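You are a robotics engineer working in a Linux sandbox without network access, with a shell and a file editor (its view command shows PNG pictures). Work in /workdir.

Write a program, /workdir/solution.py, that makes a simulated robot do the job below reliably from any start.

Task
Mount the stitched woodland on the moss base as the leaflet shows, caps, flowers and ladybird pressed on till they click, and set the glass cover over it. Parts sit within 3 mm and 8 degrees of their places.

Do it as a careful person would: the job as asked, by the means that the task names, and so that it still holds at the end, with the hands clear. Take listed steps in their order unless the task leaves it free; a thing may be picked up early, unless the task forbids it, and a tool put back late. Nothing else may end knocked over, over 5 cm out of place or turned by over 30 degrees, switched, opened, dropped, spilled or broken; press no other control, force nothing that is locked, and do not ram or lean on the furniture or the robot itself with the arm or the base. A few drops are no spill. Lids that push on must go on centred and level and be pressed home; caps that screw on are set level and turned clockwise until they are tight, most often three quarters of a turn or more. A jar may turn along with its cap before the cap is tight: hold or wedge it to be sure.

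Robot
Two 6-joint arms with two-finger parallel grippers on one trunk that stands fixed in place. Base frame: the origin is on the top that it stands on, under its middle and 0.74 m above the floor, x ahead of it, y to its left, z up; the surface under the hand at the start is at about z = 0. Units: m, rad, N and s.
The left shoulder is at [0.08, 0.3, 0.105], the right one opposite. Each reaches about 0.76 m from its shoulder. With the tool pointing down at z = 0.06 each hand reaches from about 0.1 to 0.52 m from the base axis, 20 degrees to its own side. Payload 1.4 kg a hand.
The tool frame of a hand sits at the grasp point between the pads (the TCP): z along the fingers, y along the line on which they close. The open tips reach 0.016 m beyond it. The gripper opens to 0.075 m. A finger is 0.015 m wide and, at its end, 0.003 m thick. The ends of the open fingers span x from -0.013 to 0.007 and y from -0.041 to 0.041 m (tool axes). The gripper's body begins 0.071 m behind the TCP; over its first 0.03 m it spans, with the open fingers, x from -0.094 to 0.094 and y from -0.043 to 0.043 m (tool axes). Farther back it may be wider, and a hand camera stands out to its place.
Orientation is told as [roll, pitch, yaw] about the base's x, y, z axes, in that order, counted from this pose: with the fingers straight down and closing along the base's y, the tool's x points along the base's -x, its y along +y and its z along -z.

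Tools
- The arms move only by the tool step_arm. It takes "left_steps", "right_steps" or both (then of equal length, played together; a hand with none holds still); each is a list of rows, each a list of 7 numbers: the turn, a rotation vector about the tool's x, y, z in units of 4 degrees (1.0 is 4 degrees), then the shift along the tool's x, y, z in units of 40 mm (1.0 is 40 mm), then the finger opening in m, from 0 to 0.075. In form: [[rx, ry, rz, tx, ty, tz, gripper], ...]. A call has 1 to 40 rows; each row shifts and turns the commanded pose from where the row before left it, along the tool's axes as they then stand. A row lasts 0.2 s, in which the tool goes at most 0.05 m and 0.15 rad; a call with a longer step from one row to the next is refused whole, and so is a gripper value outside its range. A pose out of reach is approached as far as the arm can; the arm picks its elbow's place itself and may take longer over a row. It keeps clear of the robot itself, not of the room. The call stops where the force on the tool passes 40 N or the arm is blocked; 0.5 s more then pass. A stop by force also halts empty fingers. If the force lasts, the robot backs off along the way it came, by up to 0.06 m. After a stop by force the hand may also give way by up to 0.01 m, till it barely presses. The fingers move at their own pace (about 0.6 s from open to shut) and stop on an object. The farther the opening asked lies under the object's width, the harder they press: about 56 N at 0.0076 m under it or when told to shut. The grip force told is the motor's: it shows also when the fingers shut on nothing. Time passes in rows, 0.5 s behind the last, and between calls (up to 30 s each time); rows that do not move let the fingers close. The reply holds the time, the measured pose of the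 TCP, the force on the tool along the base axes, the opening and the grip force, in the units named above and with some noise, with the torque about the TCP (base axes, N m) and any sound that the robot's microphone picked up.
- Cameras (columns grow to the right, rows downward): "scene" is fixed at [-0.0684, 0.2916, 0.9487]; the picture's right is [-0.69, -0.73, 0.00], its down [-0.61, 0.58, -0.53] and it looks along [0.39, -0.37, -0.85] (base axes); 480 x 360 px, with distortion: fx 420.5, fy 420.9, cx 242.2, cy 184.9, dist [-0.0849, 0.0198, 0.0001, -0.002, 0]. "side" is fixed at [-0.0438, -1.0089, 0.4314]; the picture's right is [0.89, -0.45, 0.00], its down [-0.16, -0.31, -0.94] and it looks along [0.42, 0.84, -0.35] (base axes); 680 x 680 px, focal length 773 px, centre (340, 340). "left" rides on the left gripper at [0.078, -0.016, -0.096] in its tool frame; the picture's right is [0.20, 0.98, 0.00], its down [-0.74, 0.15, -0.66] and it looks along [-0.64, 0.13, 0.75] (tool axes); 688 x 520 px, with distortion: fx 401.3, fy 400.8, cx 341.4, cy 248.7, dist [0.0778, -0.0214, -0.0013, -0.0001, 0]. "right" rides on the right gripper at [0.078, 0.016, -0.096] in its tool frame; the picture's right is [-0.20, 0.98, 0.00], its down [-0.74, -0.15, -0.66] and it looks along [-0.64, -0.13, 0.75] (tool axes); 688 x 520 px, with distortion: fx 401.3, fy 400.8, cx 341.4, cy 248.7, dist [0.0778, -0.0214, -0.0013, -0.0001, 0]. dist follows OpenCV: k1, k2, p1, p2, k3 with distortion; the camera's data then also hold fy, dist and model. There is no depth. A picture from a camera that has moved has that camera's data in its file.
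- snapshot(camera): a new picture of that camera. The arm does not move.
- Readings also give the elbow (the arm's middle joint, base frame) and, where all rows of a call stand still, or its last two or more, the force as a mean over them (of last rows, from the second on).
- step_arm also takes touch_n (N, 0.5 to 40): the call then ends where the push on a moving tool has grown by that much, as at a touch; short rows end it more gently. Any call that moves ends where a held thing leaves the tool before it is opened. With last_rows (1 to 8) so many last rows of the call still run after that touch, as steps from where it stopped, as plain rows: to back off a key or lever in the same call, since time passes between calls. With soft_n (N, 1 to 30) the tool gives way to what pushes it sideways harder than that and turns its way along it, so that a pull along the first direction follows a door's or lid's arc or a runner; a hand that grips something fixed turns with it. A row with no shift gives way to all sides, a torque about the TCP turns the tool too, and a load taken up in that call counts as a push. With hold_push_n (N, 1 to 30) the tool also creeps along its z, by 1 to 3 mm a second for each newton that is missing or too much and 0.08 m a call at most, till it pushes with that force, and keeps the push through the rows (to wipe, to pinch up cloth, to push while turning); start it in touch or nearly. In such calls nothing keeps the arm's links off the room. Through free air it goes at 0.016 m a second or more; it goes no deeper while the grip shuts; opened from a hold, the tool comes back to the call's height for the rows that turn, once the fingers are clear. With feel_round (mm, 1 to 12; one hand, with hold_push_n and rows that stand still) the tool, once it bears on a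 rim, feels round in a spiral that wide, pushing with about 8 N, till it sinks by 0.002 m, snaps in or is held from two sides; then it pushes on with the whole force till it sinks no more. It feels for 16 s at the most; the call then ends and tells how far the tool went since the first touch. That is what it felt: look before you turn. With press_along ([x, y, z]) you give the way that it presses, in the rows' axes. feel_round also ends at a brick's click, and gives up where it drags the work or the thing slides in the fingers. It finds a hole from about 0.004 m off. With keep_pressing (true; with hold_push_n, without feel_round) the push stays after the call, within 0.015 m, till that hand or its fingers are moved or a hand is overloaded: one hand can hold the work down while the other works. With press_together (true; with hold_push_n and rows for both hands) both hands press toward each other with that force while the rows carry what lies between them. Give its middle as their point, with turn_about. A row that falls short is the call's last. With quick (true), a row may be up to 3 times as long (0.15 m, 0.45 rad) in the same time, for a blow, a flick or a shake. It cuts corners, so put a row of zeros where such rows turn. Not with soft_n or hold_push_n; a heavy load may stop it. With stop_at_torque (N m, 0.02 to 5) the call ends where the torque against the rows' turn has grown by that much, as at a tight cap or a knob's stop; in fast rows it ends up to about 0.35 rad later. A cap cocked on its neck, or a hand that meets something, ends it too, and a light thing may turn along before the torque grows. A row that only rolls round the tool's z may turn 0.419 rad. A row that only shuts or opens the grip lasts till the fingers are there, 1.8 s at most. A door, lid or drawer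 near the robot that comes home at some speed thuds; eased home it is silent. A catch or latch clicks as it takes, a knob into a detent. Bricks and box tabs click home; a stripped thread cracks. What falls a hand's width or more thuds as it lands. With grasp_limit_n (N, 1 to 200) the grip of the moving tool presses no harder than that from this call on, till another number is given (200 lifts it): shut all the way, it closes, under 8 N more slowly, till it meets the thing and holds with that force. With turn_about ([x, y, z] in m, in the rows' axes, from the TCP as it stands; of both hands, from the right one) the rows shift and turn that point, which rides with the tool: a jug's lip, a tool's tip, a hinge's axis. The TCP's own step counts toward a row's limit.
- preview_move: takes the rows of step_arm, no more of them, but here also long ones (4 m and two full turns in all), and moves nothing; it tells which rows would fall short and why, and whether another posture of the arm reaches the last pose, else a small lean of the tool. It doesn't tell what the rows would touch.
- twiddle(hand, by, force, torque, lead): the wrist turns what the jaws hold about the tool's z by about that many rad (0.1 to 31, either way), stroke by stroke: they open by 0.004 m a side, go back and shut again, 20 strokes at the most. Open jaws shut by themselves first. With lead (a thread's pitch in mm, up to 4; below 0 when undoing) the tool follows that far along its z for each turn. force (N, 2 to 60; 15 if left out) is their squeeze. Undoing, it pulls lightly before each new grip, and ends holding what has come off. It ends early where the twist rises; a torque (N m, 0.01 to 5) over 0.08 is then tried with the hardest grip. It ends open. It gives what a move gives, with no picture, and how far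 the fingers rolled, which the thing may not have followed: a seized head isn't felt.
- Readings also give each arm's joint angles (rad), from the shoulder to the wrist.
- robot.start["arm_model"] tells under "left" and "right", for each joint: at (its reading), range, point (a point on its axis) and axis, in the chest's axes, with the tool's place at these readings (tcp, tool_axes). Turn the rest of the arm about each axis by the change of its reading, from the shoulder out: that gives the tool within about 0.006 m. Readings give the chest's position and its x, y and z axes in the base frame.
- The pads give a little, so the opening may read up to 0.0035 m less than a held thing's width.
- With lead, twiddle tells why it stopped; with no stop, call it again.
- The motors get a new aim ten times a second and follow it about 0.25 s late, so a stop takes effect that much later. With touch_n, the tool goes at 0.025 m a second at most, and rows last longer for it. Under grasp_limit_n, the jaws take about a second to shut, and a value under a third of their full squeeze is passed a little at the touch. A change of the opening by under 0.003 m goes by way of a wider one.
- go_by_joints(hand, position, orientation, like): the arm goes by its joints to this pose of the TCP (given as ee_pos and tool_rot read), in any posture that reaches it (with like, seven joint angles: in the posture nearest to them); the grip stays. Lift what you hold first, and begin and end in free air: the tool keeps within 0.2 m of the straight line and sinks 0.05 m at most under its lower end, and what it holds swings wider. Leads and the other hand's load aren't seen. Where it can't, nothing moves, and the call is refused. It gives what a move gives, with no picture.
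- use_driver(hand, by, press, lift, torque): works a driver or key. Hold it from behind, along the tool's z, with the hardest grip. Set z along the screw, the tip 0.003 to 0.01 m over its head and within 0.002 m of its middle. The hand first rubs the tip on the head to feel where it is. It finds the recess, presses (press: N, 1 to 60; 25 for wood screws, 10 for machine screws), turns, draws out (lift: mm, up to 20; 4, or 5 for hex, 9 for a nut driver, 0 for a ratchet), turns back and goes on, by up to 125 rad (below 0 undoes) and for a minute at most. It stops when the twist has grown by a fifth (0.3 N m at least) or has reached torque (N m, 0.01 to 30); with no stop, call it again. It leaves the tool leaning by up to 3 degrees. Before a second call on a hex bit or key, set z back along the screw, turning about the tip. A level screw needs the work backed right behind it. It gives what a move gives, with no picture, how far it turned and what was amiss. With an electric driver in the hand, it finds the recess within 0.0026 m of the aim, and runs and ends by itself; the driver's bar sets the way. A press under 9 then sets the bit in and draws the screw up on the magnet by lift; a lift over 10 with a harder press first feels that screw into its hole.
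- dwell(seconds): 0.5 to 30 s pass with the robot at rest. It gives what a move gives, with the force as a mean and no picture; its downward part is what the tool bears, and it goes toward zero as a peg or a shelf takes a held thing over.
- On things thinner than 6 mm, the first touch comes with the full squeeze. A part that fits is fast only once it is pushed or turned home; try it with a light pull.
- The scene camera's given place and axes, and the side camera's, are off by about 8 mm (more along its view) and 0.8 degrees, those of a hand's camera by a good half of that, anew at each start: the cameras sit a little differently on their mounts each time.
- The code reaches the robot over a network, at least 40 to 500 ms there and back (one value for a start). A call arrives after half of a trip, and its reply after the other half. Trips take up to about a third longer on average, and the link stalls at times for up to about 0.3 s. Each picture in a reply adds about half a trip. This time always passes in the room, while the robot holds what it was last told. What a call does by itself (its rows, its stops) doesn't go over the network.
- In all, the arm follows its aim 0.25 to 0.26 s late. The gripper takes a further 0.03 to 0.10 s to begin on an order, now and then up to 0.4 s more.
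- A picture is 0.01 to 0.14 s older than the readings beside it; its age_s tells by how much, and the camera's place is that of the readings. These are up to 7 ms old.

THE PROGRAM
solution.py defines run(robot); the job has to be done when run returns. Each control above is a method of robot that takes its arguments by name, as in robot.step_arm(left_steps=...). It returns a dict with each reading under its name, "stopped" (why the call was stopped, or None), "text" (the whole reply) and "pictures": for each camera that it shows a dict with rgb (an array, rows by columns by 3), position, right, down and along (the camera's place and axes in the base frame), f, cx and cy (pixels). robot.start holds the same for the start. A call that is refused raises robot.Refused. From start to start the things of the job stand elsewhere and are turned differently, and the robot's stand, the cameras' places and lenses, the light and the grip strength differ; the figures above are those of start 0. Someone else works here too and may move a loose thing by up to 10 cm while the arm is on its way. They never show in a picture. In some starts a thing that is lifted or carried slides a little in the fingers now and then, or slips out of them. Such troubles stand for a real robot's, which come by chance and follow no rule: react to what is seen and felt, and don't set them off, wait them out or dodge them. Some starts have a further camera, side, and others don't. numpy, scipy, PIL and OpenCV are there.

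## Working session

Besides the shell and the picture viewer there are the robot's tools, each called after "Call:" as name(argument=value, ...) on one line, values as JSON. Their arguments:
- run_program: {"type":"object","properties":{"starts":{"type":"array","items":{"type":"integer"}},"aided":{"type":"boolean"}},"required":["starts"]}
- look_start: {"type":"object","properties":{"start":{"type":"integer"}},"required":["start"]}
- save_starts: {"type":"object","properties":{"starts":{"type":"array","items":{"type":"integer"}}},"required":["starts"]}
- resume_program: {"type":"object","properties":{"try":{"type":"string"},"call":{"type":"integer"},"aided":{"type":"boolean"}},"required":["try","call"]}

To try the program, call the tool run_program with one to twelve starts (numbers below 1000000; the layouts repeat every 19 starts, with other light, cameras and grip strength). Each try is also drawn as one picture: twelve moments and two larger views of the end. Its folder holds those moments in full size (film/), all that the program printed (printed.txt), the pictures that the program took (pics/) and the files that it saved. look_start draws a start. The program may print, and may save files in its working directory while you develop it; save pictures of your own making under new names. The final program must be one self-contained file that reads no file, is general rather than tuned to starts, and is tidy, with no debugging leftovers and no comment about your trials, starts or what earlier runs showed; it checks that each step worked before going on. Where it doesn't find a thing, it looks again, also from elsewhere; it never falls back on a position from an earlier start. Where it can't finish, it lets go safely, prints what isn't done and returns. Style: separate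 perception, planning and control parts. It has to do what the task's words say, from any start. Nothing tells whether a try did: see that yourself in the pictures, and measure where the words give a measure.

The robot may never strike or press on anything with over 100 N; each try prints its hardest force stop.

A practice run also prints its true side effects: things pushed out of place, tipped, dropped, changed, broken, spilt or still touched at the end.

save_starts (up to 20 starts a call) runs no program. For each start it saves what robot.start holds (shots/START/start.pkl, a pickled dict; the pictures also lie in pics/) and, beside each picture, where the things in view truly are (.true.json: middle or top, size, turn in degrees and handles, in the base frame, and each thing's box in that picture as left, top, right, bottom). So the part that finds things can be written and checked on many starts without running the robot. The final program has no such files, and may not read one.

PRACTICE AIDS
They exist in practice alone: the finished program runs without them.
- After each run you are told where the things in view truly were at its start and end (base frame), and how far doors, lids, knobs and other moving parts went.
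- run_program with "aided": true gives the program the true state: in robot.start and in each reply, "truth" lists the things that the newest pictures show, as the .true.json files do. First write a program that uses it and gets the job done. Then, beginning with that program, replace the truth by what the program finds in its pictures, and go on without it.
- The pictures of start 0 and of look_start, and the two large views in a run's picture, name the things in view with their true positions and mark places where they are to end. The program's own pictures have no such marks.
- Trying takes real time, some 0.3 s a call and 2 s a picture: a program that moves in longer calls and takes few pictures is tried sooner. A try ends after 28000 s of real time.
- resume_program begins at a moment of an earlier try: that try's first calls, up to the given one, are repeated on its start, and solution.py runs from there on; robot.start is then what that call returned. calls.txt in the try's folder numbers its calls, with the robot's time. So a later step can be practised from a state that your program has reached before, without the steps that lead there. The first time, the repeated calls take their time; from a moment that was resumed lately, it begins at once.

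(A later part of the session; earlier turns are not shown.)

```bash
cd /workdir && cat src/20_arm_model.py src/70_arm.py
```

```text
# =============================================================================================
# Models: the arms
# =============================================================================================

SIDES = {"left": 1, "right": -1}
UPPER_ARM, FOREARM, WRIST_LINK = 0.264, np.array([0.245, 0.0, 0.060]), 0.074
SHOULDER_OFFSET = 0.02
WRIST_TO_TOOL = turn_y(np.pi / 2) @ shift([0.044, 0.0, 0.1664])
TOOL_DOWN = turn_y(np.pi)
FULL_OPENING = 0.075
PADS = 0.010 * Z                     # where the fingers hold a part, in the tool's frame

# Joints, alike for both arms: swivel, shoulder, elbow, wrist pitch, wrist yaw, roll.
JOINT_LOW = np.array([-2.58, -1.535, 0.035, -1.535, -1.535, -2.059])
JOINT_HIGH = np.array([2.58, 2.059, 3.054, 1.535, 1.535, 2.059])

PARKED, ASIDE = np.array([[0.8, -0.3, 1.35, 1.3, 0, 0], [1.5, 0, 1.2, 1.3, 0, 0]])   # left arm

CAMERA_MOUNT = {1: shift([0.0783, -0.01625, -0.09625]) @ turn([-0.5993, -0.4881, 1.3047]),
                -1: shift([0.0783, 0.01625, -0.09625]) @ turn([-0.5150, -0.6328, 1.6903])}


def swivel_point(side):
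    return np.array([0.06, 0.3 * side, 0.105])


def mirrored(side, q):
    """A posture of the left arm, as the arm of the given side takes it."""
    return q * [side, 1, 1, 1, side, side]


def link_frames(side, q):
    """Frames of upper arm, forearm, wrist link and tool for joint angles q (may be a batch)."""
    q = np.moveaxis(np.asarray(q, float), -1, 0)
    upper = shift(swivel_point(side)) @ turn_z(q[0]) @ shift(X * SHOULDER_OFFSET) @ turn_y(q[1])
    fore = upper @ shift(Z * UPPER_ARM) @ turn_y(q[2] - np.pi / 2)
    wrist = fore @ shift(FOREARM) @ turn_y(q[3])
    tool = wrist @ shift(X * WRIST_LINK) @ turn_z(q[4]) @ turn_x(q[5]) @ WRIST_TO_TOOL
    return upper, fore, wrist, tool


def forward(side, q):
    return link_frames(side, q)[3]


def backward(side, tool):
    """Elbow-up joint angles for tool pose(s); NaN where the arm is too short."""
    flange = tool @ inverse(WRIST_TO_TOOL)
    w = flange[..., :3, 3] - swivel_point(side)
    swivel = np.arctan2(w[..., 1], w[..., 0])
    local = turn_z(-swivel) @ flange
    yaw = np.arcsin(np.clip(local[..., 1, 0], -1, 1))
    pitch = np.arctan2(-local[..., 2, 0], local[..., 0, 0])
    rest = turn_z(-yaw) @ turn_y(-pitch) @ local
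    roll = np.arctan2(rest[..., 2, 1], rest[..., 1, 1])
    out = np.hypot(w[..., 0], w[..., 1]) - SHOULDER_OFFSET - WRIST_LINK * np.cos(pitch)
    up = w[..., 2] + WRIST_LINK * np.sin(pitch)
    fore = norm(FOREARM)
    cosine = (out ** 2 + up ** 2 - UPPER_ARM ** 2 - fore ** 2) / (2 * UPPER_ARM * fore)
    bend = np.arccos(np.where(abs(cosine) < 1, cosine, np.nan))
    shoulder = np.arctan2(out, up) - np.arctan2(fore * np.sin(bend),
                                                UPPER_ARM + fore * np.cos(bend))
    elbow = bend + np.arctan2(FOREARM[2], FOREARM[0])
    return np.stack([swivel, shoulder, elbow, pitch - shoulder - elbow + np.pi / 2, yaw, roll], -1)


def gravity_torques(q):
    """Torque of the arm's own weight about each joint, in N m."""
    upper, fore, wrist, tool = link_frames(1, q)
    centre = apply(wrist, X * WRIST_LINK)
    weights = [(13.7, apply(upper, Z * UPPER_ARM / 2)), (9.8, apply(fore, FOREARM / 2)),
               (4.6, apply(wrist, [0.0555, 0, 0.05])), (10.8, apply(tool, [-0.0376, 0, -0.1187]))]
    hinges = [(frame[..., :3, 3], frame[..., :3, 1]) for frame in (upper, fore, wrist)]
    hinges.append((centre, wrist[..., :3, 2]))
    torques = np.zeros(np.shape(q))
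    for j, (point, axis) in enumerate(hinges):
        moment = sum(weight * (place - point) for weight, place in weights[j:])
        torques[..., j + 1] = axis[..., 1] * moment[..., 0] - axis[..., 0] * moment[..., 1]
    return torques


class Kinematics:
    """Where a hand and its camera truly are, given the motors' angles.

    The errors are joint offsets, sag under gravity, a shift and lean of the whole arm, and the
    camera's seat on its mount.  They are given in units of their expected spread.
    """

    USUAL = MM * np.r_[[0] * 6,  1.1, 2, 6, 13,  0, 0, -4,  0, -17.5,  0, 0, -1,  0, 0, 0]
    SPREAD = MM * np.r_[15, 10, 40, 35, 30, 45,  0.6, 4, 5, 5,  3, 3, 2,  3, 4,  4, 3, 4,  4, 4, 4]

    def __init__(self, side, errors=None):
        self.side = side
        self.errors = np.zeros(len(self.SPREAD)) if errors is None else errors
        e = self.USUAL + self.errors * self.SPREAD
        self.offsets = e[:6]
        self.sag = np.r_[0, e[6:10], 0]
        self.stand = shift(e[10:13]) @ about(swivel_point(side), turn([e[13], e[14], 0]))
        self.mount = shift(e[15:18]) @ CAMERA_MOUNT[side] @ turn(e[18:21])

    def frames(self, q, torques=None):
        torques = gravity_torques(q) if torques is None else torques
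        angles = q + self.offsets + self.sag * torques
        return [self.stand @ frame for frame in link_frames(self.side, angles)]

    def tool(self, q, torques=None):
        return self.frames(q, torques)[3]

    def motors(self, tool):
        """Motor angles that bring the tool to the pose(s); NaN where it is out of reach."""
        angles = backward(self.side, inverse(self.stand) @ tool) - self.offsets
        q = angles - self.sag * gravity_torques(angles)
        return angles - self.sag * gravity_torques(q)

    def jacobian(self, q, point):
        """How a point given in the tool's frame moves with each joint."""
        places = apply(self.tool(q + np.eye(7, 6) * 1e-5), point)
        return (places[:6] - places[6]).T / 1e-5


def joint_room(q):
    """How far the joints are from their ends and from singular postures; negative if beyond."""
    wrist = apply(link_frames(1, q)[2], X * WRIST_LINK) - swivel_point(1)
    outward = wrist[..., 0] * np.cos(q[..., 0]) + wrist[..., 1] * np.sin(q[..., 0])
    room = np.minimum(q - JOINT_LOW, JOINT_HIGH - q).min(-1)
    return np.nan_to_num(np.minimum(room, np.minimum(q[..., 2] - 0.5, 4 * outward - 0.2)), nan=-1.0)


# The robot's bulk, as balls (x, y, z, radius).  A finger's y counts from its gripping face.
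FINGER_BALLS = MM * np.array([
    [5, 1.6, 14.5, 1.7], [-2, 1.6, 14.5, 1.7], [4, 2.5, 7, 2.7], [-2, 2.5, 7, 2.7],
    [-8, 2.5, 7, 2.7], [3, 3.5, -2, 3.7], [-6, 3.5, -2, 3.7], [-15, 3.5, -2, 3.7],
    [2, 4.5, -13, 5], [-11, 4.5, -13, 5], [-24, 4.5, -13, 5], [0, 7, -26, 7.5], [-16, 7, -26, 7.5],
    [-33, 7, -26, 7.5], [-3, 11, -42, 11], [-24, 11, -42, 11], [-46, 11, -42, 11],
    [-4, 15, -60, 15], [-32, 15, -60, 15], [-60, 15, -54, 15], [-86, 15, -60, 15]])
PALM_BALLS = MM * np.array(
    [[x, y, -78, 18] for x in (-8, -44, -82) for y in (-33, -11, 11, 33)]
    + [[-44, 0, z, 35] for z in (-105, -135, -166, -195)]
    + [[x, 0, -119, 13] for x in (0, 20, 40, 60)])
LINK_BALLS = (np.array([[0, 0, z, 0.05] for z in np.linspace(0.12, UPPER_ARM, 4)]),
              np.array([[x, 0, FOREARM[2], 0.046] for x in np.linspace(0.03, FOREARM[0], 6)]),
              np.array([[0.03, 0, 0.035, 0.04], [0.065, 0, 0.075, 0.048], [0.07, 0, 0.1, 0.04]]))


def finger_corners(opening):
    return np.array([[x, side * (opening / 2 + y), 16 * MM]
                     for x in (-3.5 * MM, 6.5 * MM) for y in (0, 3 * MM) for side in (1, -1)])


def hand_balls(side, opening):
    finger = FINGER_BALLS + [0, opening / 2, 0, 0]
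    camera = [0.086, -0.016 * side, -0.107, 0.024]
    return np.vstack([finger, finger * [1, -1, 1, 1], PALM_BALLS, camera])


def placed(pose, balls):
    """Balls moved by a pose or by a batch of poses."""
    centres = apply(pose, balls[:, :3])
    return np.concatenate([centres, np.broadcast_to(balls[:, 3:], centres.shape[:-1] + (1,))], -1)


def ball_gaps(balls, others):
    """For each of the balls, its gap to the nearest of the others."""
    squares = (np.sum(balls[..., :3] ** 2, -1)[..., None] + np.sum(others[:, :3] ** 2, -1)
               - 2 * balls[..., :3] @ others[:, :3].T)
    return (np.sqrt(np.maximum(squares, 0)) - others[:, 3]).min(-1) - balls[..., 3]


def self_gap(side, q):
    """The gap between a hand and its own upper arm."""
    upper, _, _, tool = link_frames(side, q)
    balls = hand_balls(side, FULL_OPENING / 2)
    x, y, z = np.moveaxis(apply(inverse(upper) @ tool, balls[:, :3]), -1, 0)
    distance = np.sqrt(x ** 2 + y ** 2 + (z - np.clip(z, 0, UPPER_ARM)) ** 2)
    return (distance - 0.05 - balls[:, 3]).min(-1)


# =============================================================================================
# Control: moving the arms
# =============================================================================================

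ROW_UNITS = np.repeat([4 * DEG, 0.04], 3)
ROW_GRAIN = np.repeat([0.01 * DEG, 0.1 * MM], 3)     # the robot rounds each row to this


def step_between(a, b):
    """The turn and the shift, along its own axes, that take pose a to pose b."""
    step = inverse(a) @ b
    return np.r_[turn_vector(step), step[:3, 3]]


class Arm:
    """Moves one arm and keeps its Hand in the scene up to date.

    The joints are soft and have friction: each trails its aim by a dead band that grows with
    its load, and presses in proportion to how far the aim lies beyond that.
    """

    STIFFNESS = np.array([80, 80, 80, 10, 10, 10])               # N m per rad
    DEAD_BAND = MM * np.array([5.2, 3.8, 4, 7.5, 9.5, 10])
    LOAD_BAND = MM * np.array([0, 1.9, 2.1, 7, 15, 0])           # per N m
    DROOP = MM * np.array([0, 0.3, 0.5, 1, 7, 0])                # per N m
    GEAR_PLAY = MM * np.array([2.3, 0.8, 0.5, 0.6, 0.8, 1.3])
    JERK = MM * np.array([3, 4, 4, 1.5, 1.5])                    # the least a joint moves surely

    def __init__(self, robot, hand):
        self.robot, self.hand, self.name, self.side = robot, hand, hand.name, hand.side
        self.motors, self.slack = self.read_motors(robot.start), np.zeros(6)
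        self.fingers = float(np.clip(robot.start[f"{self.name}_width"], 0, FULL_OPENING))
        self.clicked, self.partner = False, None
        self.lose_aim()
        self.note(robot.start)

    def read_motors(self, reply):
        roll, pitch, yaw = reply[f"{self.name}_tool_rot"]
        return backward(self.side, shift(reply[f"{self.name}_ee_pos"])
                        @ turn_z(yaw) @ turn_y(pitch) @ turn_x(roll) @ TOOL_DOWN)

    def lose_aim(self):
        self.aim, self.aim_known = self.motors, False

    def note(self, reply):
        before, self.motors = self.motors, self.read_motors(reply)
        moved = abs(self.motors - before)
        self.slack = np.clip(self.slack + np.sign(self.trail) * moved * (moved > 2.5 * MM),
                             -self.GEAR_PLAY, self.GEAR_PLAY)
        self.hand.q, self.hand.opening = self.motors - self.slack, reply[f"{self.name}_width"]
        self.clicked |= any(sound in str(reply.get("heard")) for sound in ("snap", "click"))

    @property
    def trail(self):
        return self.aim - self.motors

    def lengths(self, aims):
        """How far the tool goes from each aim to the next, counting its turn."""
        tools = forward(self.side, aims)
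        steps = np.array(list(map(step_between, tools, tools[1:])))
        return np.maximum(norm(steps[:, :3], axis=1) / 3, norm(steps[:, 3:], axis=1))

    def send(self, aims):
        """Plays joint aims, one a row.  Raises Trouble if the robot stops or falls short."""
        aims = np.vstack([self.aim, np.clip(aims, JOINT_LOW, JOINT_HIGH)])
        aims = np.vstack([np.linspace(a, b, 2 + int(length / 0.045))[1:]
                          for a, b, length in zip(aims, aims[1:], self.lengths(aims))])
        for first in range(0, len(aims), 40):
            command, rows = forward(self.side, self.aim), []
            for tool in forward(self.side, aims[first:first + 40]):
                step = np.rint(step_between(command, tool) / ROW_GRAIN) * ROW_GRAIN
                command = command @ shift(step[3:]) @ turn(step[:3])
                rows.append([*(step / ROW_UNITS).tolist(), self.fingers])
            try:
                reply = self.robot.step_arm(**{f"{self.name}_steps": rows})
            except self.robot.Refused as refusal:
                raise Trouble(str(refusal)) from refusal
            self.aim = backward(self.side, command)
            self.note(reply)
            if reply["stopped"] or f"{self.name} hand out of reach" in reply["text"]:
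                self.lose_aim()
                if reply["stopped"]:
                    self.partner.note(reply)
                    self.partner.lose_aim()
                raise Trouble(reply["stopped"] or f"the {self.name} hand fell short of its aim")

    def fix_aim(self):
        """Gives the arm an absolute aim where it stands, as rows only ever change the aim."""
        q, side = np.clip(self.motors, JOINT_LOW + 0.02, JOINT_HIGH - 0.02), self.side
        r = forward(side, q) @ TOOL_DOWN
        angles = [np.arctan2(r[2, 1], r[2, 2]), -np.arcsin(r[2, 0]), np.arctan2(r[1, 0], r[0, 0])]
        position, angles = r[:3, 3].round(3).tolist(), np.round(angles, 3).tolist()
        like = np.array([-side * q[0], q[1], 0, q[2], q[3], side * q[4] + np.pi / 2, -side * q[5]])
        with suppress(self.robot.Refused):
            reply = self.robot.go_by_joints(hand=self.name, position=position, orientation=angles,
                                            like=like.tolist())
            self.aim = self.read_motors({f"{self.name}_ee_pos": position,
                                         f"{self.name}_tool_rot": angles})
            self.aim_known = not reply["stopped"]
            self.note(reply)

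    def strain(self, q, force):
        """How far the aim must lie beyond the joint angles for the pads to push with the force."""
        return force @ self.hand.kinematics.jacobian(q, PADS) / self.STIFFNESS

    def lead(self, q, way):
        """How far the aim must lead the joints at q for each to go its way, from -1 to 1."""
        burden = self.strain(q, -Z * self.hand.load.shape.weight) if self.hand.load else 0
        torques = gravity_torques(q)
        band = self.DEAD_BAND + self.LOAD_BAND * abs(torques + burden * self.STIFFNESS)
        return way * band - self.DROOP * torques - burden

    def ramp(self, start, end, pace):
        """Joint aims from start to end, eased, no row being longer than the pace (m)."""
        count = 2 + int(12 * self.lengths(np.linspace(start, end, 13)).max() / pace)
        speeds = np.r_[1, [2] * (count - 2), 1, 0.3]
        return list(start + (end - start) * (np.cumsum(speeds) / speeds.sum())[:, None])

    def follow(self, corners):
        """Goes by way of the joint angles, and comes to rest at the last."""
        aims = [self.aim] + [b + self.lead(b, np.clip((b - a) / 0.01, -0.9, 0.9))
                             for a, b in zip([self.motors, *corners], corners)]
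        pace = 0.04 if self.hand.load is None else 0.028
        self.send([aim for a, b in zip(aims, aims[1:]) for aim in self.ramp(a, b, pace)]
                  + 2 * aims[-1:])

    def glide(self, *tools, pace=6 * MM, force=0 * Z):
        """Moves the tool straight to each pose; at the last it may push with the force (N)."""
        poses = [self.hand.tool]
        for tool in tools:
            start = poses[-1]
            swing, way = np.split(step_between(start, tool), 2)
            count = 2 + int(max(norm(way), norm(swing) / 6) / pace)
            poses += [start @ shift(way * share) @ turn(swing * share)
                      for share in np.linspace(0, 1, count + 1)[1:]]
        path = self.hand.kinematics.motors(np.array(poses))
        if np.isnan(path).any() or joint_room(path[-1]) < -0.06:
            raise Trouble(f"out of the {self.name} hand's reach")
        ways = np.clip(np.diff(path, axis=0) * count / (2 * MM), -1, 1)
        aims = [self.motors + self.lead(self.motors, 0.8 * ways[0])]
        aims += [q + self.lead(q, way) + self.GEAR_PLAY * way for q, way in zip(path[1:], ways)]
        rising = np.linspace(0, 1, 2 + int(norm(force) / 5))[1:, None]
        self.send([*aims, *(aims[-1] + self.strain(path[-1], force) * rising)])

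    def trim(self, move, rows):
        """Moves some joints a little, while the others stay stuck by their friction."""
        way = np.sign(move)
        taut = way * np.clip(way * self.trail, *(way * self.lead(self.motors, way * [[0.9], [1.6]])))
        start = self.motors + np.where(way, taut, (self.trail + self.lead(self.motors, 0)) / 2)
        self.send([*np.linspace(start, start + move, rows), start + move])

    def settle(self, tool, point, tolerance, weights=np.eye(3)):
        """Trims the arm until a point that rides with the tool is where the pose puts it.

        The miss is weighted by the matrix.  Each try uses the few joints that promise the most.
        """
        for _ in range(6):
            miss = weights @ apply(tool - self.hand.tool, point)
            if norm(miss) < tolerance:
                return
            slopes, choices = weights @ self.hand.kinematics.jacobian(self.hand.q, point), []
            for used in itertools.product((0, 1), repeat=5):
                some = slopes[:, :5] * used
                move = np.linalg.solve(some.T @ some + 0.03 ** 2 * np.eye(5), some.T @ miss)
                left = np.r_[miss - some @ move, 0.03 * move, norm(some, axis=0) * self.JERK]
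                choices.append((norm(left), np.r_[move, 0]))
            self.trim(min(choices[1:], key=lambda choice: choice[0])[1], 3)
            tolerance *= 1.1

    def dip_slope(self, point):
        """How a point that rides with the tool moves when the shoulder alone turns."""
        return self.hand.kinematics.jacobian(self.hand.q, point)[:, 1]

    def dip(self, point, depth):
        """Lowers the point by the shoulder alone, which is the arm's most exact movement."""
        self.trim(np.eye(6)[1] * depth / -self.dip_slope(point)[2], 2 + int(abs(depth) / (2.5 * MM)))

    def press(self, force, rounds):
        """Presses down with the force (N), while the wrist wiggles round so that nothing jams."""
        strain = self.strain(self.hand.q, -Z * force)
        way = np.clip(strain / (4 * MM), -1, 1) * [0, 1, 1, 0, 0, 0]
        goal = self.motors + strain + self.lead(self.motors, way)
        share = np.linspace(0, 1, 6 * rounds + 2)[1:, None]
        aims = self.aim + (goal - self.aim) * np.minimum(1.3 * share, 1)
        circle = np.sin(2 * np.pi * rounds * share + [np.pi / 2, 0]) * [0.045, 0.037]
        aims[:, 3:5] += circle * np.minimum(2 * np.sin(np.pi * share), 1)
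        with suppress(Trouble):                      # a stop by force only ends the pressing
            self.send(aims)

    def relax(self):
        """Takes the tension out of the arm, so that it stays put when it lets go."""
        self.send(np.linspace(self.aim, self.motors, 4)[1:])

    def set_fingers(self, opening):
        opening = float(np.clip(opening, 0, FULL_OPENING))
        if opening != self.fingers:
            self.fingers = opening
            self.send([self.aim])

    def look(self):
        picture = self.robot.snapshot(camera=self.name)["pictures"][self.name]
        view = View(self.name, picture, self.hand.opening, self.hand.balance)
        self.motors = view.q
        self.hand.q = view.q = view.q - self.slack
        view.pose = self.hand.tool @ self.hand.kinematics.mount
        return view


class Arms:
    """Both arms, which make way for each other."""

    def __init__(self, robot, scene, rng):
        self.scene, self.rng = scene, rng
        self.of = {hand: Arm(robot, hand) for hand in scene.hands.values()}
        for arm in self:
            arm.partner = self.of[scene.other(arm.hand)]

    def __iter__(self):
        return iter(self.of.values())

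    def travel(self, arm, goal):
        """Goes to the joint angles by a free way."""
        if not joint_room(goal) > 0:
            raise Trouble(f"out of the {arm.name} hand's reach")
        space = Space(self.scene, arm.hand)
        if not arm.aim_known and space.clearance(arm.hand.q[None])[0] > 5 * MM:
            arm.fix_aim()
        arm.follow(plan_path(space, goal, self.rng))

    def park(self, arm, posture=PARKED):
        self.travel(arm, mirrored(arm.side, posture))

    def go(self, arm, goal):
        """Travels, first sending the other arm aside if it is in the way."""
        other, balls = arm.partner, arm.hand.balls(goal)
        for gap, posture in ((0.1, PARKED), (0.05, ASIDE)):
            if not ball_gaps(balls, other.hand.balls(other.hand.q)).min() < gap:
                with suppress(NoWay):
                    return self.travel(arm, goal)
            self.park(other, posture)
        return self.travel(arm, goal)

    def aim_camera(self, arm, targets, liking, distances, ignore=(), berth=0.03):
        """Brings the camera to where it sees the target points; False if it cannot.

        It stays the berth away from the other arm.
        """
        space = Space(self.scene, arm.hand, berth=berth)
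        for q in itertools.islice(plan_looks(space, targets, liking, self.rng, distances, ignore), 3):
            with suppress(NoWay):
                self.travel(arm, q)
                return True
        return False
```

```bash
cd /workdir && cat src/80_skills.py src/90_job.py
```

```text
# =============================================================================================
# Control: handling the parts
# =============================================================================================

LIGHT_PUSH, FIRM_PUSH = 13, 23       # N

# Where a part is offered to its seat in successive tries: towards the camera, and across.
OFFERS = MM * np.array([[0, 0], [0, 0], [0, 0], [-1.8, 0], [1.8, 0], [0, 1.8], [0, -1.8]])


class Handler:
    """Picks parts up, passes them on and puts them down."""

    def __init__(self, scene, arms, watcher, rng):
        self.scene, self.arms, self.watcher, self.rng = scene, arms, watcher, rng

    def move_in(self, arm, part, grip, tool):
        """Moves the open fingers round a resting part; returns the tool pose at which to shut.

        Beside a low part the tips feel for the ground, which tells the part's height best.
        """
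        hand, tips = arm.hand, finger_corners(arm.fingers)
        ground = apply(part.pose, part.shape.corners)[:, 2].min()
        over = apply(tool, tips)[:, 2].min() - ground
        way = [tool @ grip.retreat @ shift(4 * MM * Z), tool]
        if over > 8 * MM or self.scene.is_engaged(part):
            arm.glide(*way)
            return tool
        arm.glide(*way, shift(-Z * (over + 7 * MM)) @ tool)
        higher = apply(hand.tool, tips)[:, 2].min() + 0.5 * MM - ground
        if higher > 7 * MM:
            arm.glide(tool @ grip.retreat)
            raise Lost(f"the {arm.name} hand came down on something by the {part.name}", part)
        return shift(Z * higher) @ tool

    def close_on(self, arm, part, grip, tool, shortfall=0.0):
        """Shuts the fingers at the tool pose and checks what they hold."""
        hand = arm.hand
        arm.settle(tool, PADS, 1.4 * MM)
        x, _, z = apply(inverse(hand.tool) @ tool, PADS) - PADS
        arm.set_fingers(0)
        if not -4.2 * MM < hand.opening - grip.width < 5 * MM:
            arm.set_fingers(max(grip.width, hand.opening) + 0.012)
            arm.glide(tool @ grip.retreat)
            raise Lost(f"the {arm.name} hand did not get hold of the {part.name}", part)
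        hand.load, hand.grip, hand.certainty, arm.clicked = part, grip, 0.0, False
        hand.hold = shift([x, 0, z + shortfall]) @ inverse(grip.pose)

    def let_go(self, arm, opening):
        """Opens the fingers and draws them back from the part."""
        hand, part = arm.hand, arm.hand.load
        arm.relax()
        arm.set_fingers(opening)
        part.pose, hand.load = hand.tool @ hand.hold, None
        with suppress(Trouble):
            arm.glide(hand.tool @ hand.grip.retreat, pace=8 * MM)

    def pick(self, arm, part, grip, reach):
        """Takes hold of the part and lifts it, unless it is already partly in its seat."""
        hand, cover = arm.hand, self.scene.part("cover")
        before = part.pose
        if not cover.mounted and cover.pose is not None \
                and norm(reach.tool[:2, 3] - cover.pose[:2, 3]) < COVER_RADIUS + 0.15:
            self.watcher.check_on(cover)
        arm.set_fingers(reach.opening)
        self.arms.go(arm, hand.kinematics.motors(reach.tool @ grip.retreat))
        if part is not cover:
            self.watcher.confirm(part, arm.look())
        tool = self.move_in(arm, part, grip, part.pose @ inverse(before) @ reach.tool)
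        self.close_on(arm, part, grip, tool, reach.shortfall)
        if part is cover or not self.scene.is_engaged(part):
            arm.glide(shift(part.shape.lift) @ hand.tool, pace=8 * MM)
            part.pose = hand.tool @ hand.hold
            if part is not cover:
                self.watcher.measure_load(hand, [arm.look()])

    def reach_for(self, hand, pose):
        """How the hand can leave its load, as it holds it, at the pose."""
        grip = replace(hand.grip, pose=inverse(hand.hold))
        reach = plan_reaches(self.scene, hand, hand.load, pose, [grip])[0]
        if reach.tool is None:
            raise NoWay(f"no room for the {hand.name} hand to put the {hand.load.name} down")
        return reach

    def carry_over(self, arm, reach):
        hand = arm.hand
        self.arms.go(arm, hand.kinematics.motors(shift(hand.load.shape.lift) @ reach.tool))

    def lower(self, arm, reach):
        """Leaves the load on the table, and looks how it has come to lie."""
        hand, part = arm.hand, arm.hand.load
        self.carry_over(arm, reach)
        arm.glide(shift(6 * MM * Z) @ reach.tool, shift(-4 * MM * Z) @ reach.tool)
        self.let_go(arm, reach.opening)
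        part.pose = shift(-Z * apply(part.pose, part.shape.corners)[:, 2].min()) @ part.pose
        if part.shape.kind == "cover":
            self.watcher.check_on(part)
        else:
            self.watcher.confirm(part, arm.look())

    def set_down(self, arm, spot):
        self.lower(arm, self.reach_for(arm.hand, spot))

    def put_away(self, arm):
        """Sets the load down wherever, and in whichever way, that can be done."""
        hand, part = arm.hand, arm.hand.load
        for rest in part.shape.rests:
            for spot in free_spots(self.scene, part, rest, [hand], self.rng)[:15]:
                with suppress(NoWay):
                    return self.set_down(arm, spot)
        self.lower(arm, plan_release(self.scene, hand, self.rng))
        raise Lost(f"the {part.name} had to be left to topple", part)

    def hand_over(self, giver, grips):
        taker, part = giver.partner, giver.hand.load
        for grip in grips:
            meeting = plan_meeting(self.scene, giver.hand, giver.hand.hold @ grip.pose, self.rng)
            if meeting is not None:
                break
        else:
            raise Trouble(f"the hands cannot meet at the {part.name}")
        self.arms.go(giver, meeting)
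        taker.set_fingers(grip.width + 0.016)
        planned = giver.hand.tool @ giver.hand.hold @ grip.pose
        self.arms.travel(taker, taker.hand.kinematics.motors(planned @ grip.retreat))
        view = taker.look()
        self.watcher.measure_load(giver.hand, [giver.look(), view])
        if norm(turn_vector(inverse(planned) @ part.pose @ grip.pose)) > 10 * DEG:
            raise Trouble(f"the {part.name} has swung round in the {giver.name} hand")
        view.doubt = 0.1
        tool = fit_pose(part.shape, [view], part.pose, OFFERED) @ grip.pose
        taker.glide(tool @ grip.retreat @ shift(4 * MM * Z), tool)
        self.close_on(taker, part, grip, tool)
        self.let_go(giver, giver.hand.opening + 9 * MM)
        self.watcher.measure_load(taker.hand, [taker.look(), giver.look()])


class Fitter:
    """Puts the part that a hand holds in its seat."""

    def __init__(self, scene, arms, watcher, handler):
        self.scene, self.arms, self.watcher, self.handler = scene, arms, watcher, handler

    def tool_for(self, hand, height):
        """The tool pose that puts the load upright at the height over its seat."""
        goal = hand.load.shape.nearest_alike(self.scene.seat(hand.load), hand.tool @ hand.hold)
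        return goal @ shift(Z * height) @ inverse(hand.hold)

    def offset(self, hand):
        """Where the load's foot is in the frame of its seat."""
        return (inverse(self.scene.seat(hand.load)) @ hand.tool @ hand.hold)[:3, 3]

    def observe(self, arm):
        """A view in which the base and the arm's load are measured anew."""
        if arm.hand.load.shape.kind == "cover":
            view = self.watcher.watch_base(arm.partner)
            self.watcher.measure_cover(arm.hand, view)
        else:
            view = self.watcher.watch_base(arm)
            self.watcher.measure_load(arm.hand, [view])
        return view

    def offer_up(self, arm, offer, hover, depth):
        """Lines the load up over the mouth of its seat, and dips it that deep into the mouth.

        Returns the view by which it went.
        """
        hand, entry = arm.hand, arm.hand.load.shape.entry
        for _ in range(4):
            view = self.observe(arm)
            foot, across = hand.hold[:3, 3], hand.tool[:3, 1]
            slope = arm.dip_slope(foot) / arm.dip_slope(foot)[2]
            tool = (shift(hover * slope + offer @ [np.cross(Z, across), across])
                    @ self.tool_for(hand, entry))
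            if norm(apply(tool - hand.tool, foot)) < 5 * MM \
                    and norm(turn_vector(inverse(tool) @ hand.tool)) < 3 * DEG:
                break
            arm.glide(tool)
        arm.settle(tool, foot, 0.45 * MM, np.eye(3) - 0.9 * np.outer(slope, Z))
        arm.dip(foot, self.offset(hand)[2] - entry + depth)
        return view

    def learn_from_touch(self, hand, view):
        """Corrects the hold, along the line of sight, by where the load has met the seat's rim."""
        sight = (hand.tool @ hand.hold)[:3, 3] - view.eye
        too_high = np.clip(self.offset(hand)[2] - hand.load.shape.entry, -6 * MM, 6 * MM)
        hand.hold = inverse(hand.tool) @ shift(-sight * too_high / sight[2]) @ hand.tool @ hand.hold

    def try_seat(self, arm, offer):
        """Offers the load to its seat once and presses it home if it enters; True if it did."""
        hand, shape = arm.hand, arm.hand.load.shape
        self.offer_up(arm, offer, 4 * MM, 9 * MM)
        arm.press(LIGHT_PUSH, 2)
        if shape.snaps_on and not arm.clicked:
            arm.press(FIRM_PUSH, 1)
        if shape.snaps_on and arm.clicked:
            return True
        view = self.watcher.watch_base(arm)
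        if shape.has_peg and self.offset(hand)[2] < shape.entry / 2:
            arm.press(FIRM_PUSH, 1)
            return True
        self.learn_from_touch(hand, view)
        arm.relax()
        arm.dip(hand.hold[:3, 3], -6 * MM)
        return False

    def mount(self, arm):
        hand, part = arm.hand, arm.hand.load
        reach = self.handler.reach_for(hand, self.scene.seat(part))
        if self.scene.is_engaged(part):
            arm.press(FIRM_PUSH, 3)
            if part.shape.has_peg or arm.clicked:
                return self.release(arm, reach.opening)
            arm.glide(shift(part.shape.lift) @ hand.tool)
        self.handler.carry_over(arm, reach)
        offers = OFFERS if part.shape.has_peg or part.failures else OFFERS[:3]
        if not any(self.try_seat(arm, offer) for offer in offers):
            arm.glide(self.tool_for(hand, part.shape.lift[2]))
            raise Slipped(f"the {part.name} did not go home")
        self.release(arm, reach.opening)

    def release(self, arm, opening):
        """Lets go of a part in its seat, and looks whether it sits."""
        part = arm.hand.load
        self.handler.let_go(arm, opening)
        part.pose = part.shape.nearest_alike(self.scene.seat(part), part.pose)
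        part.clicked = part.shape.snaps_on and arm.clicked
        part.mounted = self.scene.is_seated(part)
        observer = arm.partner if part.shape.kind == "cover" else arm
        self.watcher.check_seated(part, self.watcher.watch_base(observer))

    def post(self, observer):
        """Sends an arm to where it sees the base and the space over it."""
        lines, middle = [], self.scene.base[:3, 3]
        observer.set_fingers(0)
        for elevation in (0.75, 0.9, 0.6, 0.9):
            if self.arms.aim_camera(observer, middle + [0 * Z, 0.08 * Z],
                                    liking_for(elevation, lines), (0.3, 0.7), self.scene.parts, 0.06):
                view = observer.look()
                if locate_base(view, self.scene.base, self.watcher.moss) is not None:
                    return
                lines.append(view.eye - middle)
        raise BaseMoved("the moss base does not show under the cover")

    def try_cover(self, arm, offer):
        """Lowers the cover onto the base once; True if its rim went round the moss."""
        hand, shape = arm.hand, arm.hand.load.shape
        view = self.offer_up(arm, offer, 6 * MM, 4 * MM)
        arm.glide(self.tool_for(hand, 7 * MM), self.tool_for(hand, 0), pace=3 * MM,
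                  force=-Z * shape.weight)
        if self.offset(hand)[2] < shape.entry / 2:
            return True
        self.learn_from_touch(hand, view)
        arm.glide(shift(0.012 * Z) @ hand.tool)
        return False

    def set_cover(self, arm):
        """Lowers the cover over the woodland in stages, watched by the other hand's camera."""
        hand, cover = arm.hand, arm.hand.load
        reach = self.handler.reach_for(hand, self.scene.seat(cover))
        self.handler.carry_over(arm, reach)
        self.post(arm.partner)
        for height in (0.135, 0.08, 0.03):
            self.observe(arm)
            arm.glide(self.tool_for(hand, self.offset(hand)[2]), self.tool_for(hand, height))
        if not any(self.try_cover(arm, offer) for offer in OFFERS):
            raise Slipped("the cover did not go down round the moss")
        self.release(arm, reach.opening)


# =============================================================================================
# The job
# =============================================================================================

LEAFLET_STEPS = (("acorn", "snail"), ("stalk",), ("fern", "stem"), ("cap", "flower"),
                 ("ladybird",), ("cover",))
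TRIES_AT_A_TIME, MOST_FAILURES = 3, 12


class Job:
    def __init__(self, robot):
        self.scene, self.rng = Scene(), np.random.default_rng(0)
        self.arms = Arms(robot, self.scene, self.rng)
        self.watcher = Watcher(self.scene, self.arms)
        self.handler = Handler(self.scene, self.arms, self.watcher, self.rng)
        self.fitter = Fitter(self.scene, self.arms, self.watcher, self.handler)
        self.troubles = []           # those from which it has still to recover, the latest last

    def follow(self, part, route):
        """Does the next stage of the route."""
        arm = self.arms.of[route.hand]
        if route.pick:
            self.handler.pick(arm, part, route.grip, route.pick)
        elif route.takers:
            self.handler.hand_over(arm, route.takers)
        elif route.spot is not None:
            self.handler.set_down(arm, route.spot)
        elif part.shape.kind == "cover":
            self.fitter.set_cover(arm)
        else:
            self.fitter.mount(arm)

    def clear_way(self, part):
        """Puts aside a loose part that keeps the hands from this one, or else moves this one."""
        loose = sorted((other for other in self.scene.resting()
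                        if other is not part and not other.mounted),
                       key=lambda other: ball_gaps(placed(other.pose, other.shape.balls),
                                                   np.r_[part.middle, 0][None]).min())[:4]
        groups = [[other] for other in loose] + [loose[:2], loose]
        blockers = (other for group in groups
                    if RoutePlanner(self.scene, part, self.rng, group).plan().hand
                    for other in group)
        for other in itertools.chain(blockers, [part]):
            route = RoutePlanner(self.scene, other, self.rng).plan_aside(part.middle)
            if route.hand:
                self.follow(other, route)
                return self.follow(other, replace(route, pick=None))
        raise Trouble(f"no hand can bring the {part.name} to its place")

    def advance(self, part):
        """Brings the part one stage nearer to its seat."""
        if part.pose is None:
            raise Lost(f"the {part.name} has not been found", part)
        route = RoutePlanner(self.scene, part, self.rng).plan()
        if route.hand:
            self.follow(part, route)
        elif part in self.scene.resting():
            self.clear_way(part)
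        else:
            raise Slipped(f"the {part.name} cannot be mounted as it is held")

    def secure_load(self, arm, trouble):
        """Makes sure that the hand still holds its load, and frees it if it holds badly."""
        hand, part = arm.hand, arm.hand.load
        part.pose = hand.tool @ hand.hold
        arm.send([arm.aim] * 4)
        if hand.opening < 1.5 * MM:
            hand.load = None
            raise Lost(f"the {part.name} has dropped out of the {arm.name} hand", part)
        if part is arm.partner.hand.load:
            self.handler.let_go(arm, hand.opening + 9 * MM)
        elif self.scene.is_engaged(part) and part.shape.kind != "cover":
            if isinstance(trouble, (Slipped, BaseMoved)):
                self.fitter.release(arm, hand.opening + 9 * MM)
        else:
            if self.scene.is_engaged(part):
                arm.glide(self.fitter.tool_for(hand, part.shape.lift[2]))
            if isinstance(trouble, Slipped):
                self.handler.put_away(arm)

    def recover(self, trouble):
        """Finds out how things stand after the trouble."""
        for arm in self.arms:
            if arm.hand.load:
                self.secure_load(arm, trouble)
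        if isinstance(trouble, BaseMoved):
            self.withdraw()
            self.watcher.seek_base()
        if isinstance(trouble, Lost) and trouble.part not in self.scene.loads():
            self.watcher.seek_again(trouble.part)

    def withdraw(self):
        for arm in self.arms:
            with suppress(Trouble):
                self.arms.park(arm)

    def work_on(self, part):
        """Tries a few times to mount the part, and ends with empty hands if it can."""
        limit = min(part.failures + TRIES_AT_A_TIME, MOST_FAILURES)
        for _ in range(40):
            holders = [arm for arm in self.arms if arm.hand.load]
            try:
                if self.troubles:
                    self.recover(self.troubles[-1])
                    self.troubles.pop()
                elif holders and (part.failures >= limit or holders[0].hand.load is not part):
                    self.handler.put_away(holders[0])
                elif part.mounted or part.failures >= limit:
                    return
                else:
                    self.advance(part)
            except Trouble as trouble:
                print(f"Setback: {trouble}.")
                part.mishaps += ([arm.hand.tool for arm in self.arms],)
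                self.troubles = self.troubles + [trouble] if len(self.troubles) < 4 else []

    def is_due(self, part):
        """Whether the part is still to be mounted and all that must go before it is."""
        if part.shape.kind == "cover":
            return all(other.mounted != (other is part) for other in self.scene.parts)
        return not part.mounted and self.scene.has_seat(part)

    def assemble(self):
        """Goes through the leaflet's steps, coming back to parts that gave trouble."""
        parts = []
        for kinds in LEAFLET_STEPS:
            parts += [part for part in self.scene.parts if part.shape.kind in kinds]
            for part in filter(self.is_due, parts * 3):
                self.work_on(part)

    def finish(self):
        """Puts down whatever is still held, and takes the hands away."""
        for arm in self.arms:
            if arm.hand.load:
                with suppress(Trouble):
                    self.handler.put_away(arm)
        self.withdraw()


def run(robot):
    job = Job(robot)
    try:
        job.watcher.survey()
        job.assemble()
    except Trouble as trouble:
        print(f"Giving up: {trouble}.")
    job.finish()
    missing = [part.name for part in job.scene.parts if not part.mounted]
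    print(f"Not done: {', '.join(missing)}." if missing else "The woodland is mounted and covered.")
```

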